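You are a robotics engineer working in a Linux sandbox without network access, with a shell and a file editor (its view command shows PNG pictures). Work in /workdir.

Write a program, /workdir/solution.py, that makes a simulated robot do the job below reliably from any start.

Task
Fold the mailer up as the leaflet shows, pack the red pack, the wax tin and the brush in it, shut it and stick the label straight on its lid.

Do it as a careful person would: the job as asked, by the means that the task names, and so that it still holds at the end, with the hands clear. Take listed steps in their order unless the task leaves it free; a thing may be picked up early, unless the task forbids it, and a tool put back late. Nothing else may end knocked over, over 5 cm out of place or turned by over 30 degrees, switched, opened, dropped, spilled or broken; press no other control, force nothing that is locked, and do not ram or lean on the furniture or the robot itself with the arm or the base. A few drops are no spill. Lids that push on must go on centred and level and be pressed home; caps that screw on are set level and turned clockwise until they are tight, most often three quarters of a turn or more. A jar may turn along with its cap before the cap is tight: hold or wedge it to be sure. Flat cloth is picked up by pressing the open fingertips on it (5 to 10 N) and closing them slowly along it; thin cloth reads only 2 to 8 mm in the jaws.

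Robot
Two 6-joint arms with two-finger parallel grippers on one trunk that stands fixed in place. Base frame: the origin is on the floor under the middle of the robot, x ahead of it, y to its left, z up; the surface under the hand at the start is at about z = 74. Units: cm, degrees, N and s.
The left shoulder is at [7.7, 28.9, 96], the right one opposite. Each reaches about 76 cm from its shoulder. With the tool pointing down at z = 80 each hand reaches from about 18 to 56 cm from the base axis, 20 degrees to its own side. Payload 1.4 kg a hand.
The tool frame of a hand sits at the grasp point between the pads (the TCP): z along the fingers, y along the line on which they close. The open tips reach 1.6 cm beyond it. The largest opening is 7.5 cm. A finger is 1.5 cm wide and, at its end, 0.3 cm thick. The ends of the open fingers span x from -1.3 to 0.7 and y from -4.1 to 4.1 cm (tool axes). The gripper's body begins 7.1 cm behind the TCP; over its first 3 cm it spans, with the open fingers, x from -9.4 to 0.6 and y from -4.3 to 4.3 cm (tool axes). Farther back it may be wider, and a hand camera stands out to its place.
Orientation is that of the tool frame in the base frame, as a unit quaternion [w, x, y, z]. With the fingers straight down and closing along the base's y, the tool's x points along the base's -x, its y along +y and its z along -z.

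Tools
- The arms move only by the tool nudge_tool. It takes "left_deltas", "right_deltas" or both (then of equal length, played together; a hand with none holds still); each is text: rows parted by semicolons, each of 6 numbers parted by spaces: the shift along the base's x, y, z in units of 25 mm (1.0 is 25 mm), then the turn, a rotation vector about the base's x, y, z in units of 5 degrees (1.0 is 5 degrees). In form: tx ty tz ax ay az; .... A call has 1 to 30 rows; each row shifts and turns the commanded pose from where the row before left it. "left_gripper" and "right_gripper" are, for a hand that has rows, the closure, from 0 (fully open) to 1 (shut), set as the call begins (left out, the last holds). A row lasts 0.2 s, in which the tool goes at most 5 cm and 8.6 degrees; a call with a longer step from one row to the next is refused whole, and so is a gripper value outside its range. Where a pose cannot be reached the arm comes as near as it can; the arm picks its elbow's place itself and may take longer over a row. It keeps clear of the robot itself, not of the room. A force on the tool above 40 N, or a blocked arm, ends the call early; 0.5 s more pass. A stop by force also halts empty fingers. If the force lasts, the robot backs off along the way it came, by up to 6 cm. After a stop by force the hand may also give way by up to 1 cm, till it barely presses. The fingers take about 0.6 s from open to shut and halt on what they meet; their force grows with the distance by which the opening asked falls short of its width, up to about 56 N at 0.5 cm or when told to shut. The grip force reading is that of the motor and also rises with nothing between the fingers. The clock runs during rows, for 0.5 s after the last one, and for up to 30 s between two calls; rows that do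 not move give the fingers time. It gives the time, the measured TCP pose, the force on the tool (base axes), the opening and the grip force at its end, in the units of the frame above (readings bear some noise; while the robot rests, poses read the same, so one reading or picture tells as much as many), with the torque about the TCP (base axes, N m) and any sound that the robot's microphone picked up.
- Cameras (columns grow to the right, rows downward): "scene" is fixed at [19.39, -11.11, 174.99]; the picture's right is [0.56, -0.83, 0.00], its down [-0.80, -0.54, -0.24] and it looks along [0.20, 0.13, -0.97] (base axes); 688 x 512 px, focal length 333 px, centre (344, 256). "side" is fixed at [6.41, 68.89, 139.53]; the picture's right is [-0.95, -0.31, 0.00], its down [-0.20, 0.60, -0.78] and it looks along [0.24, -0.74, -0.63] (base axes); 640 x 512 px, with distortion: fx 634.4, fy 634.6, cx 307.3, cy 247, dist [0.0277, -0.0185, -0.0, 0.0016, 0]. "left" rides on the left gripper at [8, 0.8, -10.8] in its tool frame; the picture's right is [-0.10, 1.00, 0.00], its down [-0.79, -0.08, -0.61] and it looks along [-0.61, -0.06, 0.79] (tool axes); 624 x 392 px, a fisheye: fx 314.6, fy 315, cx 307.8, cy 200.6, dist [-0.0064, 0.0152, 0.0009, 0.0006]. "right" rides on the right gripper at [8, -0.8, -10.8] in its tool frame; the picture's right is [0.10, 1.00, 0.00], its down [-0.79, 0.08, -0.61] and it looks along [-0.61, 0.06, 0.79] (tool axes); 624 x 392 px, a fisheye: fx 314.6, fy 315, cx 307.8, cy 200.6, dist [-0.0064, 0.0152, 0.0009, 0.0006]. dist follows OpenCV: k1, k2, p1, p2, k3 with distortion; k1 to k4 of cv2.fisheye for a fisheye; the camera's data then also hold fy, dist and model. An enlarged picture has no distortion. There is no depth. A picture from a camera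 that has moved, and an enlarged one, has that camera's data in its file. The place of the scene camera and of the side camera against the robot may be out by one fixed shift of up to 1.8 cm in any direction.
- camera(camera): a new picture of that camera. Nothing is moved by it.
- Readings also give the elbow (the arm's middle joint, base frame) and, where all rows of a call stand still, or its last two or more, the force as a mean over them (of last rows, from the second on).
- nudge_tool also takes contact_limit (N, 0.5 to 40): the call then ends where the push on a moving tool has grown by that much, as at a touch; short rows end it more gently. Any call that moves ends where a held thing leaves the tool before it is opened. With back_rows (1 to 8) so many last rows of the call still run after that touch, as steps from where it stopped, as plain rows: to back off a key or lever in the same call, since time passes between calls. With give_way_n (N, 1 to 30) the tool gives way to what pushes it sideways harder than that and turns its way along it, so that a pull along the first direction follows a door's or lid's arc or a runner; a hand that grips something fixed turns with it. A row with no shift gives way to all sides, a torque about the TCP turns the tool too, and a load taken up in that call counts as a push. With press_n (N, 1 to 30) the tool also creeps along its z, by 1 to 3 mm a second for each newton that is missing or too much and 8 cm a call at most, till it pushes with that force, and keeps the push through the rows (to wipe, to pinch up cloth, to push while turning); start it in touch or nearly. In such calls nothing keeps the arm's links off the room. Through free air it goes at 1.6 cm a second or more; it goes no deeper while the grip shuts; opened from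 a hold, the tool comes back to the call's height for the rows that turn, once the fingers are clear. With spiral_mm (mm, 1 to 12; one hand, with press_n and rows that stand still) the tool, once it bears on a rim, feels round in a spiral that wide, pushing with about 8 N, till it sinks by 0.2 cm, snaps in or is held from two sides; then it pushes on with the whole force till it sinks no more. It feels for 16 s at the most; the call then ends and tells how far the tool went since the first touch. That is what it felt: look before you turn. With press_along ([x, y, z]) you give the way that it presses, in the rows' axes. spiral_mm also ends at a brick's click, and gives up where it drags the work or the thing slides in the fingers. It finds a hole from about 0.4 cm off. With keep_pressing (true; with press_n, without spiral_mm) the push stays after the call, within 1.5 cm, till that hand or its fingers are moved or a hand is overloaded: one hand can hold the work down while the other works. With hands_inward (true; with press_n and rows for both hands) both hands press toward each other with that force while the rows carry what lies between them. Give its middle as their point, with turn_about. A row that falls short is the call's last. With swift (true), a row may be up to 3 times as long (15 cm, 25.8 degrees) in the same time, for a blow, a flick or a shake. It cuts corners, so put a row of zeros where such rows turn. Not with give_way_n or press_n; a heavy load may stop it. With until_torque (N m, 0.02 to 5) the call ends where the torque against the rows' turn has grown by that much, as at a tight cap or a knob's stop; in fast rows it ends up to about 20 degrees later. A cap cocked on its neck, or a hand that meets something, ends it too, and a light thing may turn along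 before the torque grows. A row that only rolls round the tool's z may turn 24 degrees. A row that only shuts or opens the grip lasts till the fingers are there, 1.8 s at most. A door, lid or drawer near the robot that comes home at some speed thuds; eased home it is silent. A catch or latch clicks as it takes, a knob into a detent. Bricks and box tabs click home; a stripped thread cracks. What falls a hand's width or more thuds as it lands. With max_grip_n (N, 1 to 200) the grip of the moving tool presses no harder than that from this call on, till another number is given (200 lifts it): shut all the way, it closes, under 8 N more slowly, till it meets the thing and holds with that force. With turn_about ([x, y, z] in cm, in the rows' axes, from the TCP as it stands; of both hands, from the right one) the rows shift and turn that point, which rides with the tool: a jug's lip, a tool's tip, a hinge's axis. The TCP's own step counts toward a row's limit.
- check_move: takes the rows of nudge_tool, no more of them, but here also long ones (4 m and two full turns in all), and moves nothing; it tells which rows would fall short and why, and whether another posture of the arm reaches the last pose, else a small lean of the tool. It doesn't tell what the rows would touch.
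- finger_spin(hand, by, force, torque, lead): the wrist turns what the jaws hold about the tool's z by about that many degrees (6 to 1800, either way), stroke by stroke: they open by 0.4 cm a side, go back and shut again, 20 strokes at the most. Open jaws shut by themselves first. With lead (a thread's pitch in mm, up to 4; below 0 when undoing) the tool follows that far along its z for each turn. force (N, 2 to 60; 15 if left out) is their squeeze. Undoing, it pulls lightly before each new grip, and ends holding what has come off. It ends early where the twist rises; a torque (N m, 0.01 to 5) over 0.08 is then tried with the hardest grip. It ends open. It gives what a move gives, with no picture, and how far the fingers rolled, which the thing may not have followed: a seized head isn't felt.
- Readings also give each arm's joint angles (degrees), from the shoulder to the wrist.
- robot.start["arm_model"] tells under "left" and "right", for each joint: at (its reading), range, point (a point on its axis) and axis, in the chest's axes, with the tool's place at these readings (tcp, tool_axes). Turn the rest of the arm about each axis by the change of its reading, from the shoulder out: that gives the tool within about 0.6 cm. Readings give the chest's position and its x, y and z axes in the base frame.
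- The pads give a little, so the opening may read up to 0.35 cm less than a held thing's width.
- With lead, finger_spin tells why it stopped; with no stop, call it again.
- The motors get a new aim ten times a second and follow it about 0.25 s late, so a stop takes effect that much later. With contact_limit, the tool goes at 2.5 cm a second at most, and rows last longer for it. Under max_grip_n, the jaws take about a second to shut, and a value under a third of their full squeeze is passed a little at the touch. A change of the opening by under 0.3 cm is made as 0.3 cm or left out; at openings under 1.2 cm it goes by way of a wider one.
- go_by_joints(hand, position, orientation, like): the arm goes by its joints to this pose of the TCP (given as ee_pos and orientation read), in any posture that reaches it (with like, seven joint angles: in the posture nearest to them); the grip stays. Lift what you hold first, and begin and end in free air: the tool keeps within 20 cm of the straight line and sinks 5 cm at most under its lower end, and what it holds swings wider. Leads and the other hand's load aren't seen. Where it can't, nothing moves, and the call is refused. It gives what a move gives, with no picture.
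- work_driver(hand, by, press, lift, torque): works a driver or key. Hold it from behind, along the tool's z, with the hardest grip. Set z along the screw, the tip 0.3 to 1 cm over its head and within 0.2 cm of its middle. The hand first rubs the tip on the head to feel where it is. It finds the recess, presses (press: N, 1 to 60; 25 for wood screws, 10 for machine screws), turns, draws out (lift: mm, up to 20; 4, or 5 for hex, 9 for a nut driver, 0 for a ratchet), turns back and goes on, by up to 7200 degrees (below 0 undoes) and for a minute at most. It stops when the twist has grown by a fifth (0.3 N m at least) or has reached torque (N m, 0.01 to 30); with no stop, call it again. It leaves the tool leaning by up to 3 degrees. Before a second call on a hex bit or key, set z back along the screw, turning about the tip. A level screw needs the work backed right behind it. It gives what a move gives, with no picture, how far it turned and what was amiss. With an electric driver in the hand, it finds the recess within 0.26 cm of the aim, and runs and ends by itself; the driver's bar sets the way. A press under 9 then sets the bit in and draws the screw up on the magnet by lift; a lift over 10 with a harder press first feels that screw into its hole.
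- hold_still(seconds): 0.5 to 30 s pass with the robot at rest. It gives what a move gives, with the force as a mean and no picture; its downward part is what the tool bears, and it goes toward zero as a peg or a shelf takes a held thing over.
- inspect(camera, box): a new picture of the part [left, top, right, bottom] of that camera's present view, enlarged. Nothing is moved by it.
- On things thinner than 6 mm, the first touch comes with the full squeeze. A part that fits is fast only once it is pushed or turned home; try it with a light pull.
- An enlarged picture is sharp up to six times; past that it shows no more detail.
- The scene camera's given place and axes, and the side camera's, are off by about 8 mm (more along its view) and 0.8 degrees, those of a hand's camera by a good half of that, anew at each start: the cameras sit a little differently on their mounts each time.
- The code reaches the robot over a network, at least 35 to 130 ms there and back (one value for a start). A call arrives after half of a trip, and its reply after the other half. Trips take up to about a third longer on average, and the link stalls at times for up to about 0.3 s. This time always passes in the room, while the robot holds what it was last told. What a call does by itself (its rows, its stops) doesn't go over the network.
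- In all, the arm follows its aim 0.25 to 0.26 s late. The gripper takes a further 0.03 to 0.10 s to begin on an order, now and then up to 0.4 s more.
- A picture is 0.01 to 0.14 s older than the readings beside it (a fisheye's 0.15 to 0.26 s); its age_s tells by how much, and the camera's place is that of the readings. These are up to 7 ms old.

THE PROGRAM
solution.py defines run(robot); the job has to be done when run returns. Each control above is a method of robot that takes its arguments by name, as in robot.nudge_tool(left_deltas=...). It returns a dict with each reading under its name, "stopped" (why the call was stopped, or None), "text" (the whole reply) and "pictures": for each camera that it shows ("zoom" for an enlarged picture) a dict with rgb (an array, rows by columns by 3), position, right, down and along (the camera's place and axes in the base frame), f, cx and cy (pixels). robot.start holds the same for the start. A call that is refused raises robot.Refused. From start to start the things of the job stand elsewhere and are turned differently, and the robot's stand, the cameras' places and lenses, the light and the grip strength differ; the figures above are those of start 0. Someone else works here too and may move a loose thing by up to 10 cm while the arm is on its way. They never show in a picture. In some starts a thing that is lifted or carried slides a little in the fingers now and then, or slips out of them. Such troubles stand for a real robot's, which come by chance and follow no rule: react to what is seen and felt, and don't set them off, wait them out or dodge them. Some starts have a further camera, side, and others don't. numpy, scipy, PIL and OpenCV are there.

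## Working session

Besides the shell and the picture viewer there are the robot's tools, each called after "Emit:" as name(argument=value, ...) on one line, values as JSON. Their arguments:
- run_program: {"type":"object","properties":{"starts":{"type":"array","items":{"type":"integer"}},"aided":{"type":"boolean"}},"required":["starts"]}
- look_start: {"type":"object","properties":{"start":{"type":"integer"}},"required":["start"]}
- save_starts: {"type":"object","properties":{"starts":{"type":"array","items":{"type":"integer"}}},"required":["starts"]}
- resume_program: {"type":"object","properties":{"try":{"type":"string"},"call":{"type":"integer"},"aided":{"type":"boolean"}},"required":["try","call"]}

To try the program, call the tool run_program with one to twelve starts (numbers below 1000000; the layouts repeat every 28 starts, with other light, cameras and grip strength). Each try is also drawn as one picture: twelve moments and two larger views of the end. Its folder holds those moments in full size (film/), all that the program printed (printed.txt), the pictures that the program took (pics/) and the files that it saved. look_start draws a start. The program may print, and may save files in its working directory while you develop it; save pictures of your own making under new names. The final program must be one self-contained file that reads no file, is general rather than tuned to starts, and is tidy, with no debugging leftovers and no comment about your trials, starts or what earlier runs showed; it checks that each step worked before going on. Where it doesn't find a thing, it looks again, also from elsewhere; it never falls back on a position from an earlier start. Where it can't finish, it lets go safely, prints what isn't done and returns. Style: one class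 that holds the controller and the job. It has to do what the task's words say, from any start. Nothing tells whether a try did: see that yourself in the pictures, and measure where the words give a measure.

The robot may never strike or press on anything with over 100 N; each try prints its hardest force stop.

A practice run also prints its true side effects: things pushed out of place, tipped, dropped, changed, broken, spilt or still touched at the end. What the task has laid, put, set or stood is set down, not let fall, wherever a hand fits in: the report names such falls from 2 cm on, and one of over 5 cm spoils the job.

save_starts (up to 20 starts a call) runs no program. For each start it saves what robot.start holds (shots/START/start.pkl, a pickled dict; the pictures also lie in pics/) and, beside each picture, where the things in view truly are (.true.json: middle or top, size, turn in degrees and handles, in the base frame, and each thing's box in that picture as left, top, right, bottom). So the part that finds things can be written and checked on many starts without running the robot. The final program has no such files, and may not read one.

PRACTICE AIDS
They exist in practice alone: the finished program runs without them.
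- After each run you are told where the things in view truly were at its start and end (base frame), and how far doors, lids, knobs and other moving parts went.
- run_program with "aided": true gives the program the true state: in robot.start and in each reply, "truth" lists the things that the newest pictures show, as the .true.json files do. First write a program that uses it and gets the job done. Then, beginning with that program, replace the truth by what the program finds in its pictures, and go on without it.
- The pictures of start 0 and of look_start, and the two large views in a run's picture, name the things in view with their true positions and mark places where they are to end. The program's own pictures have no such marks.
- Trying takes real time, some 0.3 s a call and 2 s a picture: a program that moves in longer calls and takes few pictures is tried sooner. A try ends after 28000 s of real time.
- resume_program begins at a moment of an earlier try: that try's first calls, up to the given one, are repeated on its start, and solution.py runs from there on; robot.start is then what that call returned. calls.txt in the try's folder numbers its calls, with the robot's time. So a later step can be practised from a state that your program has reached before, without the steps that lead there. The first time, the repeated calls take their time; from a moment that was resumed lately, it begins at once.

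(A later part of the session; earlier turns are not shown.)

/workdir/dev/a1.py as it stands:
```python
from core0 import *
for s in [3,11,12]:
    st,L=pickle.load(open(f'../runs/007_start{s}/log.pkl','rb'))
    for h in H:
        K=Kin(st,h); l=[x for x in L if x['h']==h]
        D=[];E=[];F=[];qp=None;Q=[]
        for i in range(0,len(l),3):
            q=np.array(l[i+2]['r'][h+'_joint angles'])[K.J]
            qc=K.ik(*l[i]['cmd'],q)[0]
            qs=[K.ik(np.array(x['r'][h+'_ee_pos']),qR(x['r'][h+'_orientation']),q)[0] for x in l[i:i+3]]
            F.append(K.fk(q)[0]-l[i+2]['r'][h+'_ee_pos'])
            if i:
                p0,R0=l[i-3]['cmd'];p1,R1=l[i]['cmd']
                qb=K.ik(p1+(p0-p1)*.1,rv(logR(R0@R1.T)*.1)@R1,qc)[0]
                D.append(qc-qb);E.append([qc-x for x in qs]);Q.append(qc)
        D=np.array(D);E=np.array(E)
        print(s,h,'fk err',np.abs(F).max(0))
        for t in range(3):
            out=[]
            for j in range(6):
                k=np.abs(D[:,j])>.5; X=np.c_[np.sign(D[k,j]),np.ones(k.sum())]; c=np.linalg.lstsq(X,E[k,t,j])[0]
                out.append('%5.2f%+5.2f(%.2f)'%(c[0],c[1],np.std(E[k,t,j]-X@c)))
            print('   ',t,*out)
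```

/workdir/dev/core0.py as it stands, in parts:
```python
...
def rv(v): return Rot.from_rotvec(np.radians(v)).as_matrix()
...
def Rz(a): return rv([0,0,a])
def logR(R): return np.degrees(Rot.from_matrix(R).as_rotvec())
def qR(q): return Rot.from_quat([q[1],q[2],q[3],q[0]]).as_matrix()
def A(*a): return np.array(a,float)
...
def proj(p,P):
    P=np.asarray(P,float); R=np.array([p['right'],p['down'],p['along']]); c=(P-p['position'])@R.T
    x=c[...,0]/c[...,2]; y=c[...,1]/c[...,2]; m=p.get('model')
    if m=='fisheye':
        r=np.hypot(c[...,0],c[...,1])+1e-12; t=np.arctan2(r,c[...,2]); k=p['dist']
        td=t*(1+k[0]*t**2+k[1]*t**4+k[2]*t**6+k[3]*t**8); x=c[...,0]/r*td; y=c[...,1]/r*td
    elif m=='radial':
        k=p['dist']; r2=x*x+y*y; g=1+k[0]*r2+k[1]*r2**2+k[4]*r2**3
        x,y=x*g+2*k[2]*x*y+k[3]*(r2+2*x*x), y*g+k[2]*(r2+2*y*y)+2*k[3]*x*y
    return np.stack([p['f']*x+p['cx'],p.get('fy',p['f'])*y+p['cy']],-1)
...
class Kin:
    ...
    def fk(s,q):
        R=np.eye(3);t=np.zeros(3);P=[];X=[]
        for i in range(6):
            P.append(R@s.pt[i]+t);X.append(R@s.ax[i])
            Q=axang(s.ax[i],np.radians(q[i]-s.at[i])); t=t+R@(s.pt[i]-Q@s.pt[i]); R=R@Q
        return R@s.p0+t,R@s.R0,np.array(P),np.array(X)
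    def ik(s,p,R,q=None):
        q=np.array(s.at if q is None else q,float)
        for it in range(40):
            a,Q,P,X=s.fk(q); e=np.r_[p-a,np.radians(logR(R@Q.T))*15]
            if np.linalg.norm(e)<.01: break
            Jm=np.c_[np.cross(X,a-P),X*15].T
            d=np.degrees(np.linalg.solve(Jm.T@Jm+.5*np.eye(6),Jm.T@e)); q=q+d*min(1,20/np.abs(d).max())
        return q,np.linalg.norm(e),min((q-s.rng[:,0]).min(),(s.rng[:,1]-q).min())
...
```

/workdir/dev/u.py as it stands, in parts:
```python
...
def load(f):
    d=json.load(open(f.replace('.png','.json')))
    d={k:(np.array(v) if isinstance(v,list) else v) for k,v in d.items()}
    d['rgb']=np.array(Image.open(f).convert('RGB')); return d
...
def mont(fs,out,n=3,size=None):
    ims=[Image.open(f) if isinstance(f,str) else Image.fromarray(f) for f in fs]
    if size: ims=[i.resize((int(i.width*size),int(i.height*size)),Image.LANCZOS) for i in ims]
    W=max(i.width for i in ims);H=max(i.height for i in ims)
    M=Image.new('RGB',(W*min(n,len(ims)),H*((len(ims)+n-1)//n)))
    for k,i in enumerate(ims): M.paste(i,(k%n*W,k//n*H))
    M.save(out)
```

```bash
cd /workdir/dev; cat > vis0.py <<'E'
from core0 import *
from scipy import ndimage as ndi
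HALF=[(-10.9,0),(-11.15,.7),(-11.9,1.15),(-11.9,9.5),(-11.75,9.55),(-11.5,12.3),(-10.2,14.65),(-6.3,14.65),(-5.95,14.2),None,(-5.75,14.5),(-5.75,16.13),(-5.35,16.15),(-5.05,22.8),(-4.1,22.8),None,(-1.8,22.8),(1.8,22.8),None,(4.1,22.8),(5.05,22.8),(5.35,16.15),(5.75,16.13),(5.75,14.5),None,(5.95,14.2),(6.3,14.65),(10.2,14.65),(11.5,12.3),(11.7,10.5),None,(12.5,10.3),(13.4,11.7),(14.7,12.9),(16.6,14),(20.2,14),(21.9,8.7),(22.7,8.7),(22.7,8.15),(26,8.15),(27.1,7.85),(27.95,7.05),(28.3,5.9),(28.3,0)]
def samples(half=HALF,step=.5):
    P=[];N=[];I=[]
    for i,(a,b) in enumerate(zip(half,half[1:])):
        if a is None or b is None: continue
        a,b=np.array(a,float),np.array(b,float); l=np.linalg.norm(b-a)
        if l<.6: continue
        n=max(1,int(l/step)); d=(b-a)/l
        for t in (np.arange(n)+.5)/n:
            for sg in (1,-1):
                p=a+(b-a)*t; P.append([p[0],p[1]*sg,.3]);N.append([-d[1],d[0]*sg,0]);I.append((i,t))
    return np.array(P),np.array(N),np.array(I)
def maps(rgb):
    f=cv2.GaussianBlur(rgb.astype(np.float32),(0,0),.8)+8
    r,g,b=f[...,0],f[...,1],f[...,2]
    w=np.log(r/b); v=f.max(2)
    return w,v,np.log(r*b/g/g)
def at(m,q): return ndi.map_coordinates(m,[q[...,1],q[...,0]],order=1,mode='constant',cval=0)
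def moved(p,x):
    R=rv(x[3:]); d=dict(p); d['position']=p['position']+x[:3]
    for k in('right','down','along'): d[k]=R@p[k]
    return d
def fit(p,P,N,prior=(1.,4.)):
    w,v,g=maps(p['rgb'])
    ok=v>75
    grey=np.median(w[ok&(np.abs(w)<.22)]) if (ok&(np.abs(w)<.22)).any() else 0
    c=np.clip((w-grey)/.42,0,1)
    sm=np.where(ok&(np.abs(g)<.3),2*c-1,0).astype(np.float32)
    x=np.zeros(6)
    big=cv2.GaussianBlur(sm,(0,0),3)
    best=-1e9
    for a in np.arange(-8,8.1,2):
        pp=moved(p,np.r_[0,0,0,p['along']*a])
        for i in np.arange(-8,8.1,1.3):
            for j in np.arange(-8,8.1,1.3):
                xx=np.r_[0,0,0,p['along']*a+p['right']*i+p['down']*j]; pp=moved(p,xx)
                s=(at(big,proj(pp,(P-N*.7)[::5]))-at(big,proj(pp,(P+N*.7)[::5]))).sum()
                if s>best: best,x=s,xx
    for rad in [16,12,8,6,4,3,3]:
        pp=moved(p,x); q=proj(pp,P); T=np.cross(N,[0,0,1]); t=proj(pp,P+T*.05)-q; t/=np.linalg.norm(t,axis=1)[:,None]
        n=t[:,::-1]*[1,-1]; n*=np.sign(((proj(pp,P+N*.05)-q)*n).sum(1))[:,None]
        ds=np.arange(-rad-4,rad+4.1,.5); pr=at(sm,q[:,None]+n[:,None]*ds[None,:,None])
        sc=np.minimum(pr[:,:-16]+pr[:,3:-13],-pr[:,16:]-pr[:,13:-3])+.5*(pr[:,6:-10]-pr[:,10:-6])
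        k=sc.argmax(1); I=np.arange(len(k)); good=sc[I,k]>1.2
        win=pr[I[:,None],k[:,None]+np.arange(17)]; hi=win[:,:3].mean(1); lo=win[:,-3:].mean(1)
        d=ds[k]-.25+.5*((win-lo[:,None])/(hi-lo+1e-6)[:,None]).sum(1)
        J=np.stack([((proj(moved(p,x+e*.01),P)-q)*n).sum(1)/.01 for e in np.eye(6)],1)
        J,dd=J[good],d[good]; dx=np.zeros(6); Pm=np.diag(np.repeat(1/np.array(prior)**2,3))
        for it in range(5):
            r=dd-J@dx; W=1/(1+(r/(rad/4))**2)/4
            Hs=(J.T*W)@J; dx=np.linalg.solve(Hs+Pm,(J.T*W)@dd-Pm@x)
        x=x+dx
    scale=((proj(pp,P+N*.05)-q)*n).sum(1)/.05
    return dict(x=x,good=good,r=dd-J@dx,H=Hs,scale=scale[good],q=(q+n*d[:,None])[good],n=n[good])
E
cat > a2.py <<'E'
from vis0 import *
from u import mont
P0,N0,I0=samples(); out={}; ims=[]
for s in [3,11,12]:
    st,L=pickle.load(open(f'../runs/007_start{s}/log.pkl','rb'))
    T={t['name']:t for t in st['truth']}
    d=np.array(T['mailer left inner wall']['handles'][0])-T['mailer right inner wall']['handles'][0]
    M=Rz(np.degrees(np.arctan2(-d[0],d[1]))); c=A(*T['mailer']['centre'][:2],74)
    P=P0@M.T+c;N=N0@M.T; out[s]=[]
    for l in L:
        if 'pic' not in l: continue
        f=fit(l['pic'],P,N); f.update(l); f['pic']={k:v for k,v in l['pic'].items() if k!='rgb'}; f['P']=P[f['good']]; f['N']=N[f['good']]; out[s].append(f)
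        if s==3 and len(out[s])%5==0: 
            print(s,l['h'][0],f['good'].sum(),'%.2f'%np.median(np.abs(f['r'])),f['x'],np.sqrt(np.diag(np.linalg.inv(f['H']+1e-4*np.eye(6)))))
            im=l['pic']['rgb'].copy()
            for q in proj(l['pic'],P): cv2.circle(im,tuple(q.round().astype(int)),1,(255,0,0))
            for q in proj(moved(l['pic'],f['x']),P): cv2.circle(im,tuple(q.round().astype(int)),1,(0,255,0))
            ims.append(im)
mont(ims[:6],'../tmp/a.png',3); pickle.dump(out,open('fits.pkl','wb'))
E
time python3 a2.py
```

```text
Traceback (most recent call last):
  File "/workdir/dev/a2.py", line 14, in <module>
    print(s,l['h'][0],f['good'].sum(),'%.2f'%np.median(np.abs(f['r'])),f['x'],np.sqrt(np.diag(np.linalg.inv(f['H']+1e-4*np.eye(6)))))
                                                       ~~~~~~^^^^^^^^
TypeError: bad operand type for abs(): 'dict'

real	0m1.553s
user	0m1.570s
sys	0m0.164s
```

View /workdir/tmp/a.png

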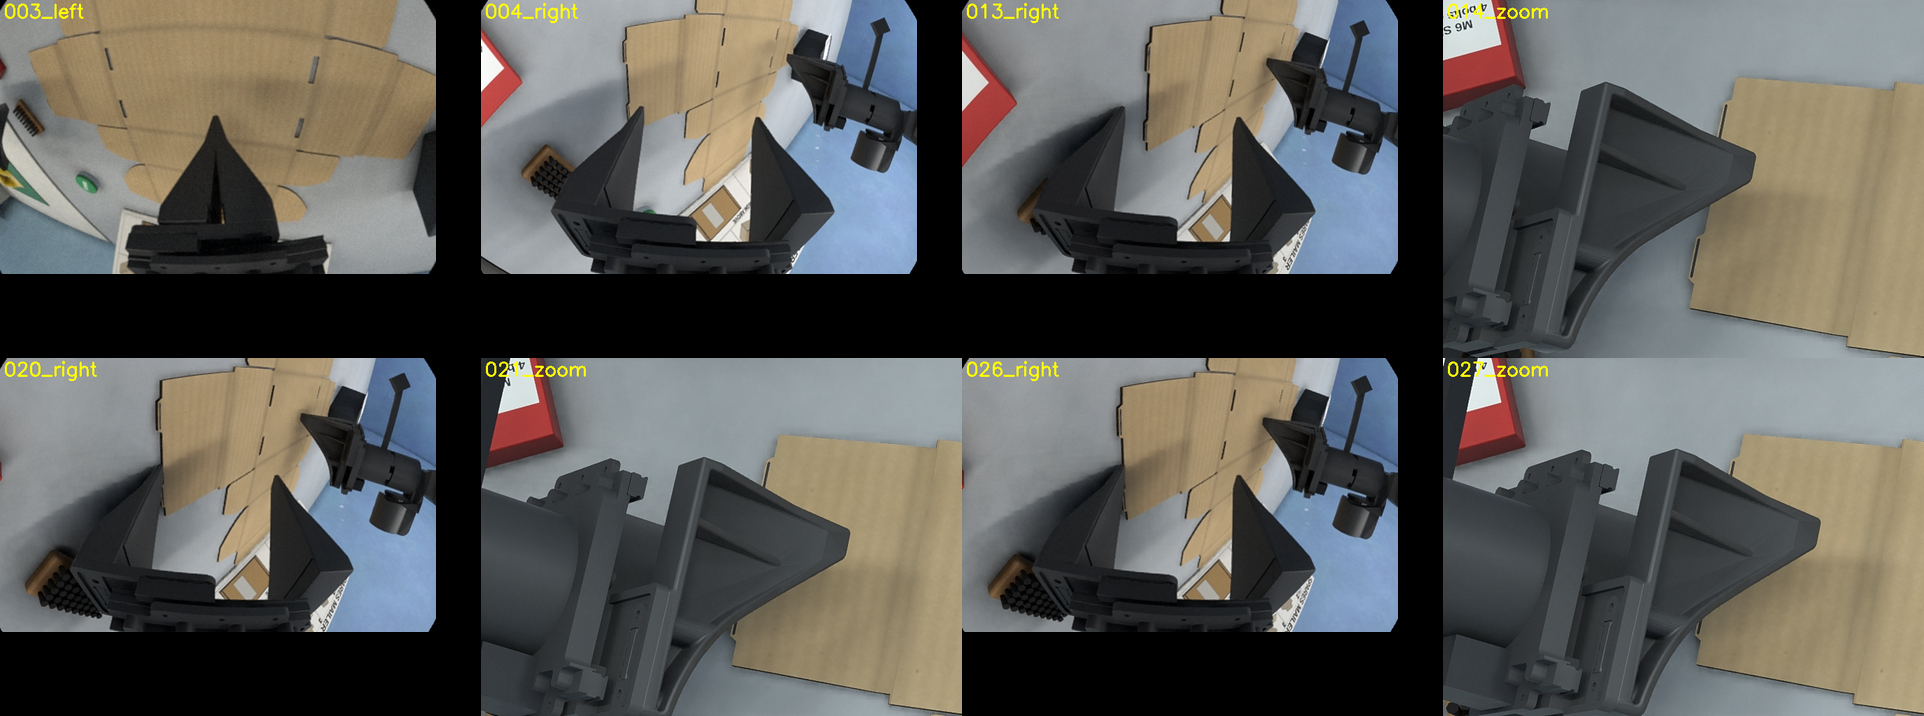

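```bash
cd /workdir/dev; rm ../tmp/a.png; sed -i "s/good=good,r=dd/good=good,res=dd/" vis0.py; sed -i "s/np.abs(f\['r'\])/np.abs(f['res'])/" a2.py; time python3 a2.py
```

```text
3 l 170 0.26 [-0.89 -1.75 -0.05 -0.85 -3.48  5.66] [0.09 0.26 0.16 0.37 0.2  0.23]
3 l 182 0.18 [-0.97 -1.38  0.19  1.37 -1.46  4.81] [0.08 0.13 0.16 0.19 0.2  0.14]
3 l 159 0.20 [-0.96 -1.81 -0.57  2.46 -3.67  4.66] [0.08 0.16 0.08 0.23 0.17 0.09]
3 l 177 0.28 [-1.93 -1.02 -0.23 -1.61 -5.47  5.63] [0.27 0.25 0.11 0.37 0.33 0.23]
3 l 170 0.20 [-1.86 -0.62  0.62  0.98 -4.75  5.32] [0.25 0.13 0.13 0.27 0.32 0.24]
3 r 120 0.20 [ 0.54 -0.42 -0.23 -1.27  0.1   0.19] [0.48 0.32 0.36 0.62 0.65 0.57]
3 r 136 0.29 [ 0.05 -0.43 -0.21 -1.1   1.06  0.54] [0.09 0.14 0.22 0.26 0.34 0.21]
3 r 158 0.17 [ 0.3  -0.34 -0.17 -1.27  0.76  0.58] [0.09 0.14 0.1  0.22 0.19 0.1 ]
3 r 157 0.27 [ 0.55 -0.54 -0.23 -0.79  0.48  0.57] [0.13 0.17 0.17 0.33 0.18 0.22]
3 r 151 0.18 [ 0.41 -0.64 -0.26 -1.37  0.74  0.3 ] [0.07 0.11 0.1  0.18 0.18 0.1 ]
real	0m26.803s
user	0m26.701s
sys	0m0.292s
```

View /workdir/tmp/a.png

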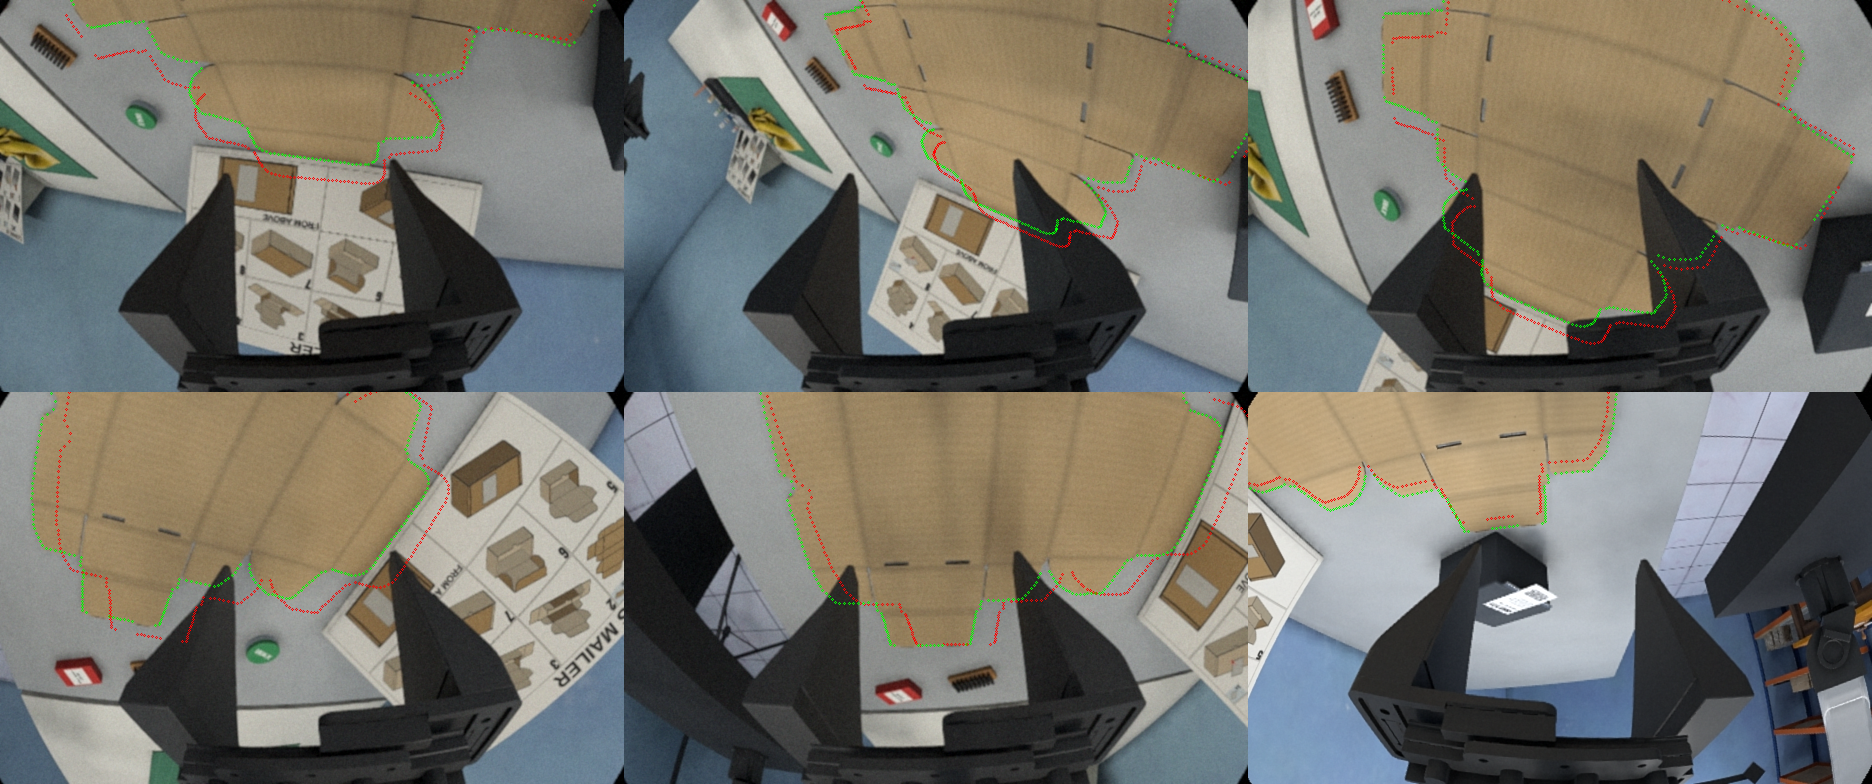

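```bash
cd /workdir/dev; cat > a3.py <<'E'
from vis0 import *
from scipy.optimize import least_squares
F=pickle.load(open('fits.pkl','rb'))
def grav(K,q):
    p,R,P,X=K.fk(q)
    pts=[(P[1]+P[2])/2,(P[2]+P[3])/2,P[3],P[4],p+R@A(-4.4,0,-12)]; ms=[1.4,1.0,.45,.4,.8]; first=[1,2,2,3,5]
    return np.array([sum(np.cross(c-P[j],[0,0,-.0981*m])@X[j] for c,m,f in zip(pts,ms,first) if f>=j) for j in range(6)])
for s in F:
    st=pickle.load(open(f'../shots/{s}/start.pkl','rb'))
    for h in H:
        K=Kin(st,h); D=[]
        for f in F[s]:
            if f['h']!=h or f['good'].sum()<60 or np.median(np.abs(f['res']))>.5: continue
            p=np.array(f['r'][h+'_ee_pos']);R=qR(f['r'][h+'_orientation'])
            q=K.ik(p,R,np.array(f['r'][h+'_joint angles'])[K.J])[0]; qc=K.ik(*f['cmd'],q)[0]
            C=np.linalg.inv(f['H']/4*4+1e-4*np.eye(6))*.1+np.diag([.05]*3+[.1]*3)**2
            D.append(dict(q=q,p=p,R=R,c=R.T@(f['pic']['position']-p),x=f['x'],W=np.linalg.cholesky(np.linalg.inv(C)).T,g=grav(K,q),d=np.tanh((qc-q)*4)))
        def res(z,mask,raw=False):
            y=np.zeros(36);y[mask]=z; out=[]
            for d in D:
                p,R,_,_=K.fk(d['q']+y[:6]+y[12:18]*d['g']+y[18:24]*d['d']+y[24:30]*np.tanh(d['g']*30))
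                Q=rv(y[33:36]); p=Q@(p-A(35,0,80))+A(35,0,80)+y[30:33]; R=Q@R
                c=p+R@(d['c']+y[6:9]); x=np.r_[c-d['p']-d['R']@d['c'],logR(R@rv(y[9:12])@d['R'].T)]
                e=x-d['x']
                out.append(np.r_[e[:3]+np.cross(np.radians(e[3:]),-d['R']@d['c']),e[3:]] if raw else d['W']@e)
            return np.array(out) if raw else np.r_[np.ravel(out),z/3]
        print(s,h,len(D))
        for name,mask in [('off',list(range(12))),('+g',list(range(12))+[13,14,15,16]),('+g+bl',list(range(12))+[13,14,15,16]+list(range(18,24))),('+g+gs',list(range(12))+[13,14,15,16,27,28,29]),('+g+base',list(range(12))+[13,14,15,16]+list(range(30,35)))]:
            r=least_squares(res,np.zeros(len(mask)),args=(mask,),loss='soft_l1',f_scale=2)
            print('  ',name,'%.0f'%r.cost,res(r.x,mask,True).std(0), r.x if name in('+g',) else r.x[16:])
E
time python3 a3.py
```

```text
3 left 26
   off 465 [0.2  0.24 0.33 0.23 0.29 0.25] []
   +g 318 [0.16 0.26 0.11 0.35 0.25 0.27] [ 1.34 -6.01  4.4  -5.43  3.13  3.31  0.15 -0.75  0.2  -0.03 -0.17 -3.01  0.24 -0.    0.41  2.35]
   +g+bl 294 [0.15 0.26 0.11 0.37 0.23 0.21] [-0.08 -0.05 -0.05 -0.02 -0.04 -0.18]
   +g+gs 315 [0.16 0.26 0.11 0.34 0.25 0.27] [-2.59  0.13 -2.27]
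   +g+base 135 [0.09 0.16 0.07 0.23 0.11 0.27] [-1.13 -0.37  0.05 -0.13 -0.41]
3 right 26
   off 188 [0.12 0.16 0.11 0.22 0.17 0.21] []
   +g 171 [0.11 0.16 0.1  0.21 0.12 0.21] [-0.34  1.52 -1.27  1.05 -0.03 -0.65 -0.18 -0.2  -0.21  0.38 -0.21 -0.31 -0.04  0.05  0.5   0.26]
   +g+bl 109 [0.07 0.11 0.09 0.19 0.11 0.18] [-0.23 -0.06  0.01 -0.05 -0.02 -0.07]
   +g+gs 170 [0.11 0.16 0.1  0.2  0.12 0.21] [0.57 0.01 0.69]
   +g+base 108 [0.12 0.11 0.05 0.12 0.11 0.22] [ 0.94  0.    0.51  0.26 -1.31]
11 left 26
   off 178 [0.1  0.12 0.1  0.22 0.18 0.22] []
   +g 122 [0.09 0.11 0.07 0.14 0.14 0.23] [ 0.28 -1.72  0.83 -1.57 -0.13 -0.81 -0.44  0.02  0.05  0.49  0.13  0.71  0.09  0.04  0.54  1.61]
   +g+bl 68 [0.08 0.07 0.07 0.13 0.11 0.12] [-0.21 -0.05 -0.01 -0.05 -0.11 -0.08]
   +g+gs 117 [0.08 0.11 0.06 0.13 0.14 0.21] [ -0.45   0.1  -11.96]
   +g+base 104 [0.08 0.1  0.06 0.13 0.15 0.22] [-0.02 -0.06 -0.2   0.15 -0.44]
11 right 26
   off 225 [0.15 0.2  0.12 0.23 0.12 0.18] []
   +g 197 [0.15 0.2  0.08 0.21 0.12 0.18] [ 0.21  1.65 -2.24  0.91  1.33 -0.54 -0.59 -0.11  0.41 -0.06  0.06  0.23 -0.06  0.25  0.31  0.4 ]
   +g+bl 113 [0.08 0.13 0.08 0.18 0.11 0.14] [-0.24 -0.08 -0.04 -0.07 -0.06 -0.04]
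   +g+gs 196 [0.14 0.2  0.08 0.21 0.13 0.18] [ 0.46 -0.12 -0.48]
   +g+base 126 [0.14 0.11 0.06 0.17 0.11 0.19] [ 1.    0.27  0.44  0.34 -1.09]
12 left 26
   off 258 [0.16 0.17 0.14 0.24 0.22 0.28] []
   +g 210 [0.13 0.16 0.08 0.21 0.22 0.28] [-0.9   1.78 -3.03  1.65 -1.65 -1.79 -0.36  0.15 -0.8   0.13 -0.27  1.74 -0.05  0.29  0.56  0.63]
   +g+bl 128 [0.11 0.11 0.09 0.2  0.18 0.16] [-0.28 -0.05  0.02 -0.05 -0.01 -0.02]
   +g+gs 207 [0.13 0.16 0.08 0.21 0.21 0.28] [0.15 0.08 2.4 ]
   +g+base 115 [0.09 0.1  0.05 0.12 0.16 0.28] [ 1.08 -0.1  -0.28  0.1  -0.61]
12 right 26
   off 203 [0.15 0.19 0.08 0.25 0.19 0.21] []
   +g 172 [0.12 0.18 0.07 0.26 0.15 0.2 ] [-0.21  0.84 -0.84  0.85  1.01  0.09 -0.1   0.28  0.72  0.29 -0.13  0.01 -0.01  0.04  0.79 -0.4 ]
   +g+bl 127 [0.08 0.14 0.07 0.25 0.13 0.2 ] [-0.27 -0.08 -0.02  0.02 -0.02 -0.08]
   +g+gs 166 [0.12 0.18 0.07 0.25 0.15 0.2 ] [ 0.17 -0.18  0.04]
   +g+base 101 [0.11 0.1  0.06 0.17 0.14 0.18] [ 1.04  0.05  0.24  0.03 -1.02]
real	0m37.737s
user	0m37.811s
sys	0m0.068s
```

```bash
cd /workdir/dev; python3 - <<'E'
s=open('a3.py').read()
i=s.index("        for name,mask in")
s=s[:i]+"""        B0=list(range(12))+[13,14,15,16]+list(range(18,24))
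        for name,mask in [('T',B0+[30,31,32]),('TR',B0+[30,31,32,33,34])]:
            r=least_squares(res,np.zeros(len(mask)),args=(mask,),loss='soft_l1',f_scale=2)
            print('  ',name,'%.0f'%r.cost,res(r.x,mask,True).std(0), *((r.x[:6],r.x[6:12],'\\n        ',r.x[12:16],r.x[16:22]) if name=='T' else ()), r.x[22:])
"""
s=s.replace("z/3]","z/np.r_[[3]*6,[.3]*3,[.3]*3,[1]*18,[2]*6][mask]]")
open('a3.py','w').write(s)
E
python3 a3.py
```

```text
3 left 26
   T 109 [0.09 0.17 0.08 0.22 0.11 0.19] [ 0.41 -2.88  2.12 -4.39  3.12  5.57] [ 0.06 -0.07 -0.08  0.01 -0.08 -0.03] 
         [ 0.14 -0.21  0.66  0.85] [-0.17 -0.03 -0.05 -0.06 -0.03 -0.1 ] [-1.28 -0.37 -0.33]
   TR 103 [0.09 0.17 0.07 0.23 0.1  0.2 ] [-1.16 -0.43  0.13 -0.28 -0.54]
3 right 26
   T 84 [0.06 0.08 0.09 0.16 0.11 0.17] [-0.06 -0.69 -0.55  1.18  0.05 -0.77] [-0.09 -0.14 -0.18  0.32 -0.25  0.03] 
         [0.06 0.1  0.52 0.69] [-0.22 -0.06  0.01 -0.04 -0.02 -0.08] [ 0.52  0.07 -0.33]
   TR 53 [0.06 0.07 0.04 0.11 0.1  0.17] [ 0.85  0.05  0.43  0.23 -1.2 ]
11 left 26
   T 50 [0.04 0.08 0.07 0.12 0.11 0.12] [-0.03 -0.85 -0.48 -1.05 -0.11 -1.69] [-0.47 -0.1  -0.11  0.5   0.09  0.03] 
         [0.07 0.07 0.52 0.78] [-0.24 -0.05 -0.01 -0.07 -0.1  -0.07] [-0.37 -0.09 -0.23]
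   TR 40 [0.05 0.07 0.06 0.11 0.11 0.11] [-0.16 -0.06  0.14 -0.01 -0.67]
11 right 26
   T 74 [0.07 0.08 0.07 0.17 0.09 0.14] [ 0.37 -0.43 -0.23  0.81  1.47 -0.22] [-0.49 -0.16  0.42 -0.18 -0.04  0.04] 
         [0.03 0.11 0.28 0.53] [-0.22 -0.08 -0.05 -0.08 -0.07 -0.02] [ 0.53  0.17 -0.16]
   TR 55 [0.07 0.08 0.06 0.15 0.08 0.13] [ 0.8   0.22  0.41  0.25 -0.95]
12 left 26
   T 75 [0.09 0.08 0.06 0.12 0.13 0.17] [-0.57 -0.73 -1.02  1.84 -1.66 -3.17] [-0.38 -0.27 -0.83  0.08 -0.43  0.08] 
         [0.06 0.18 0.66 0.83] [-0.21 -0.05  0.02 -0.04 -0.06 -0.06] [ 0.72 -0.1  -0.42]
   TR 54 [0.08 0.08 0.05 0.08 0.13 0.17] [ 1.01 -0.05 -0.1   0.03 -0.75]
12 right 26
   T 96 [0.07 0.09 0.07 0.24 0.13 0.2 ] [ 0.17 -0.78 -0.05  0.86  1.02  0.51] [ 0.01  0.3   0.6   0.35 -0.26 -0.05] 
         [0.07 0.09 0.65 0.5 ] [-0.24 -0.07 -0.03 -0.01 -0.03 -0.06] [ 0.61  0.04 -0.23]
   TR 67 [0.06 0.07 0.06 0.16 0.13 0.17] [ 0.92  0.02  0.34  0.06 -0.99]
```

```bash
cd /workdir/dev; python3 - <<'E'
s=open('a1.py').read()
g=open('a3.py').read(); g=g[g.index('def grav'):g.index('for s in F')]
i=s.index("        print(s,h,'fk err'")
s=s[:i].replace('for s in [3',g+'for s in [3')+"""        G=np.array([grav(K,q) for q in Q]); out=[]
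        for j in range(6):
            k=np.abs(D[:,j])>.7; sg=np.sign(D[k,j]); g=G[k,j]
            X=np.c_[sg,sg*np.abs(g),np.ones(k.sum()),g] if j in(1,2,3,4) else np.c_[sg,np.ones(k.sum())]
            c=np.linalg.lstsq(X,E[k,2,j])[0]; out.append('%s(%.2f)'%(c,np.std(E[k,2,j]-X@c)))
        print(s,h[0],*out)
        if s==3 and h=='right':
            print(G.mean(0),G.std(0)); print(np.c_[D[:,1:3],G[:,1:3],E[:,2,1:3]])
"""
open('a1.py','w').write(s)
E
python3 a1.py
```

```text
3 l [ 0.29 -0.28](0.13) [-0.01  0.13  0.42 -0.01](0.25) [-2.15  0.58 -3.32  0.45](0.35) [ 0.73  0.31  0.12 -0.13](0.36) [ 0.71 -0.51 -0.26 -0.78](0.18) [ 0.59 -0.17](0.25)
3 r [0.18 0.01](0.14) [-2.22  0.32 -1.92  0.17](0.33) [ 12.38  -1.88 -12.82   2.02](0.58) [ 0.75  0.15  0.31 -0.37](0.46) [ 0.73 -0.61  0.09 -1.74](0.22) [0.66 0.31](0.22)
[ 0.   11.2   5.71  0.63  0.1  -0.  ] [0.   1.45 0.23 0.21 0.08 0.  ]
[[ 0.13  0.32  9.81  5.45 -0.59  0.61]
 [ 2.61 -6.19 12.04  5.8   1.54 -1.78]
 [ 1.74 -3.09 12.84  5.87  1.91 -2.45]
 [-1.78  5.97  9.4   5.24 -1.39  0.38]
 [ 1.22 -2.47 12.37  6.04  1.92 -2.33]
 [-0.25  1.6  12.47  6.09  0.56  0.43]
 [ 3.98 -7.58 13.61  5.45  3.45 -5.45]
 [-1.03  5.03  9.6   5.55 -1.    0.13]
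 [-1.15  0.1   8.59  5.8  -1.04 -1.4 ]
 [ 1.88 -2.31 10.69  5.84  1.22 -1.39]
 [ 3.45 -6.71 13.33  6.    2.22 -2.78]
 [-1.53  2.6  11.27  5.51 -1.48  0.39]
 [-2.12  3.65 10.99  5.63 -1.25  0.1 ]
 [ 0.41  0.94 11.2   5.32  1.26  0.3 ]
 [-2.15  3.43  9.83  5.91 -1.22  0.42]
 [ 1.78 -2.95 11.83  5.95  1.8  -2.14]
 [ 0.06 -0.19 10.73  5.74 -1.28  0.17]
 [ 2.73 -4.53 12.2   5.9   1.72 -1.92]
 [ 0.93 -0.37 12.99  5.59  1.39 -1.25]
 [-4.41  5.75  8.09  5.7  -0.76  0.51]
 [ 3.03 -4.43 11.4   5.87  1.75 -1.87]
 [ 3.62 -6.35 12.96  5.44  2.43 -3.16]
 [-2.11  4.46 10.75  5.61 -1.17  0.59]
 [-0.23  0.71 10.3   5.62 -1.09  0.29]
 [ 0.7  -2.24 10.8   5.93  1.11 -1.46]]
11 l [ 0.32 -0.14](0.15) [ 1.22 -0.    0.22 -0.04](0.46) [ 6.15 -0.95 -5.5   1.07](0.49) [ 0.67  0.15 -0.54 -0.08](0.37) [ 0.79 -0.69 -0.04 -2.11](0.11) [ 0.59 -0.07](0.19)
11 r [0.33 0.04](0.13) [ 1.38  0.01  1.32 -0.17](0.27) [-5.29  1.06  6.37 -1.03](0.51) [ 0.65  0.22 -0.79  0.5 ](0.29) [ 0.8  -0.35 -0.09 -1.01](0.12) [0.53 0.24](0.24)
12 l [ 0.31 -0.03](0.08) [ 0.47  0.09  0.27 -0.05](0.21) [ 3.32 -0.44  2.79 -0.46](0.32) [ 0.62  0.39 -0.48 -0.03](0.25) [ 0.65  0.98 -0.03 -0.85](0.14) [0.71 0.11](0.18)
12 r [ 0.17 -0.01](0.11) [ 0.81  0.04 -0.1  -0.01](0.14) [-3.35  0.77  1.41 -0.21](0.25) [ 0.2   0.67 -0.37  0.01](0.24) [ 0.55  0.16 -0.02 -1.21](0.12) [0.51 0.12](0.17)
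```

```bash
cd /workdir/dev; python3 - <<'E'
s=open('a1.py').read()
i=s.index("        G=np.array")
s=s[:i]+"""        G=np.array([grav(K,q) for q in Q]); X=[];Y=[];Jn=[];TT=[]
        for n,q in enumerate(Q):
            a,_,P,Ax=K.fk(q); Jm=np.c_[np.radians(np.cross(Ax,a-P)),Ax].T; Ji=np.linalg.inv(Jm)
            r=l[3*n+5]['r']; TT.append(np.c_[np.cross(Ax,a-P)/100,Ax]@np.r_[r[h+'_force'],r[h+'_ft_torque']])
            for j in range(6):
                if abs(D[n,j])<.7: continue
                e=np.eye(6)[j]; sg=np.sign(D[n,j])
                X.append(np.r_[Ji[j],e*sg,(e*sg*(G[n,j]-G[:,j].mean()))[1:2],(e*G[n,j]/G[:,j].mean())[1:4] if j in(1,2,3) else [0]*3]);Y.append(E[n,2,j]);Jn.append((j,n))
        X=np.array(X);Y=np.array(Y);Jn=np.array(Jn);TT=np.array(TT); c=np.linalg.lstsq(X,Y)[0]; r=Y-X@c
        print(s,h[0],'off',c[:6],'fr',c[6:13],'g',c[13:],'sd',np.array([r[Jn[:,0]==j].std() for j in range(6)]))
        e=Y-X[:,:6]@c[:6]
        print('    kp',np.array([np.polyfit(np.radians(e[Jn[:,0]==j]),TT[Jn[Jn[:,0]==j,1],j],1) for j in range(6)]).T.ravel())
"""
open('a1.py','w').write(s)
E
python3 a1.py
```

```text
3 l off [ 0.23  0.06 -0.33 -0.13  0.32  0.11] fr [0.35 1.23 0.89 0.84 0.74 0.55 0.1 ] g [-0.51 -0.24  0.1 ] sd [0.12 0.25 0.27 0.32 0.17 0.24]
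    kp [ -12.86   30.43 -102.66   51.31   -8.4     3.42   -0.18    0.49   -0.28    0.14    0.     -0.01]
3 r off [ 0.12  0.12 -0.07  0.31 -0.15 -0.09] fr [0.2  1.53 1.22 0.86 0.75 0.66 0.17] g [-0.09 -0.88  0.51] sd [0.13 0.24 0.36 0.33 0.27 0.21]
    kp [-74.68  25.91 -88.97  86.98  -1.46  -3.89   0.09   0.5   -0.85  -0.61   0.05   0.03]
11 l off [-0.05  0.1   0.13 -0.29 -0.27  0.09] fr [0.28 1.24 1.07 0.8  0.86 0.58 0.01] g [ 0.44 -0.37 -0.07] sd [0.14 0.48 0.4  0.31 0.16 0.2 ]
    kp [ -5.97  22.88 -85.26  64.78  -4.96  -0.2   -0.15   0.14  -0.22   0.66  -0.01  -0.01]
11 r off [-0.11  0.06  0.2   0.39 -0.14 -0.12] fr [0.31 1.39 0.93 0.7  0.82 0.53 0.11] g [ 0.03 -0.22 -0.04] sd [0.13 0.26 0.37 0.17 0.15 0.23]
    kp [ -68.58   27.36 -103.11   84.73   -6.67   -3.56   -0.12    0.34    0.12    0.36    0.08   -0.04]
12 l off [ 0.1  -0.14 -0.04 -0.34 -0.2   0.08] fr [0.33 1.32 0.91 0.7  0.8  0.67 0.08] g [-0.29  0.22  0.01] sd [0.08 0.23 0.37 0.24 0.16 0.16]
    kp [ -10.     33.67 -112.22   81.44   -5.34   -2.32   -0.15    0.42    0.78    0.66    0.01    0.04]
12 r off [-0.05  0.    0.04  0.26 -0.23 -0.07] fr [0.15 1.25 0.95 0.53 0.61 0.5  0.06] g [ 0.17 -0.36  0.04] sd [0.11 0.14 0.28 0.25 0.13 0.19]
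    kp [ -32.6    28.11 -104.81  103.04  -11.92   -5.69   -0.07    0.27   -0.16    0.27    0.07   -0.03]
```

```bash
cd /workdir/dev; cat > geo.py <<'E'
import numpy as np
import cv2
from types import SimpleNamespace
from scipy import ndimage
from scipy.spatial.transform import Rotation

HANDS = ("left", "right")
TABLE = 74.0
JOINTS = [0, 1, 3, 4, 5, 6]
# Degrees by which a joint trails its command, its play, and its servo gain in N m per degree.
FRICTION = np.array([0.25, 1.25, 0.95, 0.72, 0.75, 0.56])
PLAY = np.array([0.22, 0.06, 0.02, 0.05, 0.05, 0.06])
GAIN = np.radians([80.0, 80.0, 80.0, 10.0, 10.0, 10.0])
# Error terms of an arm: joint zeros, camera mount (shift, turn), stand (shift, turn), sag of joints 2 to 5.
ERROR_MEAN = np.r_[np.zeros(18), 0.0, 0.0, 0.55, 0.7]
ERROR_SPREAD = np.r_[0.7, 1.5, 1.5, 2.5, 2.0, 3.0, [0.35] * 3, [0.3] * 3, 0.9, 0.3, 0.4, 0.3, 0.8, 0.05, 0.06, 0.1, 0.2, 0.3]


def vec(*values):
    return np.array(values, float)


def unit(v):
    v = np.asarray(v, float)
    return v / np.maximum(np.linalg.norm(v, axis=-1, keepdims=True), 1e-12)


def turn(degrees):
    """Rotation matrix of a rotation vector in degrees."""
    return cv2.Rodrigues(np.radians(np.asarray(degrees, float)))[0]


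def turn_of(matrix):
    return np.degrees(Rotation.from_matrix(matrix[:3, :3]).as_rotvec())


def pose(position=(0, 0, 0), rotation=None):
    result = np.eye(4)
    result[:3, 3] = position
    if rotation is not None:
        result[:3, :3] = rotation
    return result


def about(point, degrees):
    """The motion that turns about an axis through a point."""
    rotation = turn(degrees)
    return pose(np.asarray(point, float) - rotation @ point, rotation)


def inverse(frame):
    return pose(-frame[:3, :3].T @ frame[:3, 3], frame[:3, :3].T)


def carry(frame, points):
    return np.asarray(points, float) @ frame[:3, :3].T + frame[:3, 3]


def difference(a, b):
    """Shift and turn that lead from pose b to pose a."""
    return np.r_[a[:3, 3] - b[:3, 3], turn_of(a[:3, :3] @ b[:3, :3].T)]


def shifted(frame, step):
    return pose(frame[:3, 3] + step[:3], turn(step[3:]) @ frame[:3, :3])


def chain(arm, angles):
    """Tool pose, joint places and joint axes at the given joint angles."""
    frame = np.eye(4)
    places, axes = [], []
    for point, axis, angle in zip(arm.points, arm.axes, angles - arm.zero):
        places.append(carry(frame, point))
        axes.append(frame[:3, :3] @ axis)
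        frame = frame @ about(point, axis * angle)
    return frame @ arm.tool, np.array(places), np.array(axes)


def weight_torques(arm, angles):
    tool, places, axes = chain(arm, angles)
    centres = np.array([places[1:3].mean(0), places[2:4].mean(0), places[3], places[4], carry(tool, [-4.4, 0, -12])])
    weights = vec(1.4, 1.0, 0.45, 0.4, 0.8) * 0.0981 * (vec(1, 2, 2, 3, 5) >= np.arange(6)[:, None])
    levers = weights @ centres - weights.sum(1)[:, None] * places
    return levers[:, 0] * axes[:, 1] - levers[:, 1] * axes[:, 0]


def true_pose(arm, angles, way, errors=None, load=None):
    """Where the tool really is at these motor readings, reached in the directions `way`."""
    errors = arm.errors if errors is None else errors
    load = weight_torques(arm, angles) if load is None else load
    sag = np.r_[0, errors[18:22], 0] * (load - vec(0, 11, 5.7, 0.6, 0, 0))
    stand = pose(errors[12:15]) @ about(vec(35, 0, 80), errors[15:18])
    return stand @ chain(arm, angles + errors[:6] + sag - PLAY * way)[0]


def solve(arm, goal, angles):
    """Motor angles near the given ones that bring the real tool to the goal, and what is left of the way."""
    angles = np.array(angles, float)
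    scale = vec(1, 1, 1, 0.25, 0.25, 0.25)
    for _ in range(40):
        miss = difference(goal, true_pose(arm, angles, 0.0)) * scale
        if np.linalg.norm(miss) < 0.02:
            break
        tool, places, axes = chain(arm, angles + arm.errors[:6])
        slope = np.c_[np.radians(np.cross(axes, tool[:3, 3] - places)), axes].T * scale[:, None]
        step = np.linalg.solve(slope.T @ slope + 1e-4 * np.eye(6), slope.T @ miss)
        angles = np.clip(angles + step * min(1.0, 20 / np.abs(step).max()), arm.limits[:, 0], arm.limits[:, 1])
    return angles, np.linalg.norm(miss)


def make_arm(start, name):
    model = start["arm_model"][name]
    chest = vec(0, 0, round(start["chest position"][2]))
    zero = np.array(model["at"])[JOINTS]
    return SimpleNamespace(
        name=name, side=1 if name == "left" else -1, zero=zero,
        limits=np.array(model["range"])[JOINTS] + vec(2.5, -2.5),
        points=np.array(model["point"])[JOINTS] + chest, axes=unit(np.array(model["axis"])[JOINTS]),
        tool=pose(model["tcp"] + chest, Rotation.from_matrix(np.array(model["tool_axes"]).T).as_matrix()),
        errors=ERROR_MEAN.copy(), angles=zero.copy(), aim=zero.copy(), way=np.zeros(6), bias=np.zeros(6))


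def read_pose(reply, name):
    w, x, y, z = reply[name + "_orientation"]
    return pose(reply[name + "_ee_pos"], Rotation.from_quat([x, y, z, w]).as_matrix())


def camera_pose(picture):
    axes = np.array([picture["right"], picture["down"], picture["along"]]).T
    return pose(picture["position"], Rotation.from_matrix(axes).as_matrix())


def project(picture, camera, points):
    """Pixels of points for a camera at the given pose."""
    x, y, z = np.moveaxis(carry(inverse(camera), points), -1, 0)
    k = picture.get("dist")
    if picture.get("model") == "fisheye":
        radius = np.hypot(x, y) + 1e-9
        angle = np.arctan2(radius, z)
        bent = angle * np.polyval([k[3], k[2], k[1], k[0], 1], angle ** 2) / radius
        x, y = x * bent, y * bent
    else:
        x, y = x / np.maximum(z, 1e-3), y / np.maximum(z, 1e-3)
        if k is not None:
            r2 = np.minimum(x * x + y * y, 1.5)
            gain = np.polyval([k[4], k[1], k[0], 1], r2)
            x, y = (x * gain + 2 * k[2] * x * y + k[3] * (r2 + 2 * x * x),
                    y * gain + 2 * k[3] * x * y + k[2] * (r2 + 2 * y * y))
    return np.stack([picture["f"] * x + picture["cx"], picture.get("fy", picture["f"]) * y + picture["cy"]], -1)
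E
cat > a4.py <<'E'
from geo import *
import pickle
from scipy.optimize import least_squares
np.set_printoptions(precision=2,suppress=True,linewidth=200)
F=pickle.load(open('fits.pkl','rb')); out={}
for s in F:
    st=pickle.load(open(f'../shots/{s}/start.pkl','rb'))
    for h in HANDS:
        arm=make_arm(st,h); D=[]
        for f in F[s]:
            if f['h']!=h or f['good'].sum()<60 or np.median(np.abs(f['res']))>.5: continue
            T=read_pose(f['r'],h); q=np.array(f['r'][h+'_joint angles'])[JOINTS]
            tool,places,axes=chain(arm,q); J=np.c_[np.radians(np.cross(axes, tool[:3, 3] - places)), axes].T
            way=np.tanh(4*np.linalg.solve(J,difference(pose(*f['cmd']),T)))
            C=np.linalg.inv(f['H']+1e-4*np.eye(6))*.1+np.diag([.05]*3+[.1]*3)**2
            cam=camera_pose(f['pic'])
            D.append((q,way,inverse(T)@cam,shifted(cam,f['x']),np.linalg.cholesky(np.linalg.inv(C)).T))
        res=lambda e:np.r_[np.ravel([W@difference(true_pose(arm,q,way,e)@shifted(m,e[6:12]),c) for q,way,m,c,W in D]),(e-ERROR_MEAN)/ERROR_SPREAD]
        r=least_squares(res,ERROR_MEAN,loss='soft_l1',f_scale=2); print(s,h,'%.0f'%r.cost,r.x)
        out[tuple(st['left_ee_pos']),h]=r.x
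pickle.dump(out,open('calib.pkl','wb'))
E
python3 a4.py
```

```text
3 left 120 [ 0.41 -0.84  1.04 -4.27  3.21  5.57  0.04 -0.09 -0.1   0.06 -0.05 -0.03 -1.24 -0.39  0.03 -0.2  -0.31  0.    0.13 -0.07  0.5   1.  ]
3 right 66 [-0.09  0.7  -0.02  1.53 -0.49 -0.57 -0.11 -0.16 -0.13  0.28 -0.25  0.02  0.78  0.02  0.13 -0.02 -0.95  0.    0.05  0.03  0.57  0.97]
11 left 58 [-0.02  0.38  0.03 -0.71 -0.43 -1.6  -0.47 -0.08 -0.07  0.5   0.02  0.02 -0.16 -0.05  0.07  0.04 -0.61  0.    0.07  0.03  0.54  1.45]
11 right 68 [ 0.32  0.61  0.32  1.17  1.09 -0.13 -0.5  -0.19  0.44 -0.19 -0.02  0.03  0.78  0.23  0.24  0.15 -0.87 -0.    0.04  0.03  0.39  1.12]
12 left 69 [-0.53  0.43 -0.07  2.33 -2.1  -3.03 -0.4  -0.22 -0.82  0.07 -0.51  0.05  0.94 -0.05 -0.15  0.08 -0.69  0.    0.05  0.06  0.64  1.25]
12 right 85 [ 0.22  0.6   0.43  1.21  0.58  0.67 -0.    0.25  0.62  0.25 -0.25 -0.03  0.89 -0.03  0.2  -0.07 -0.87  0.    0.04  0.08  0.67  1.11]
```

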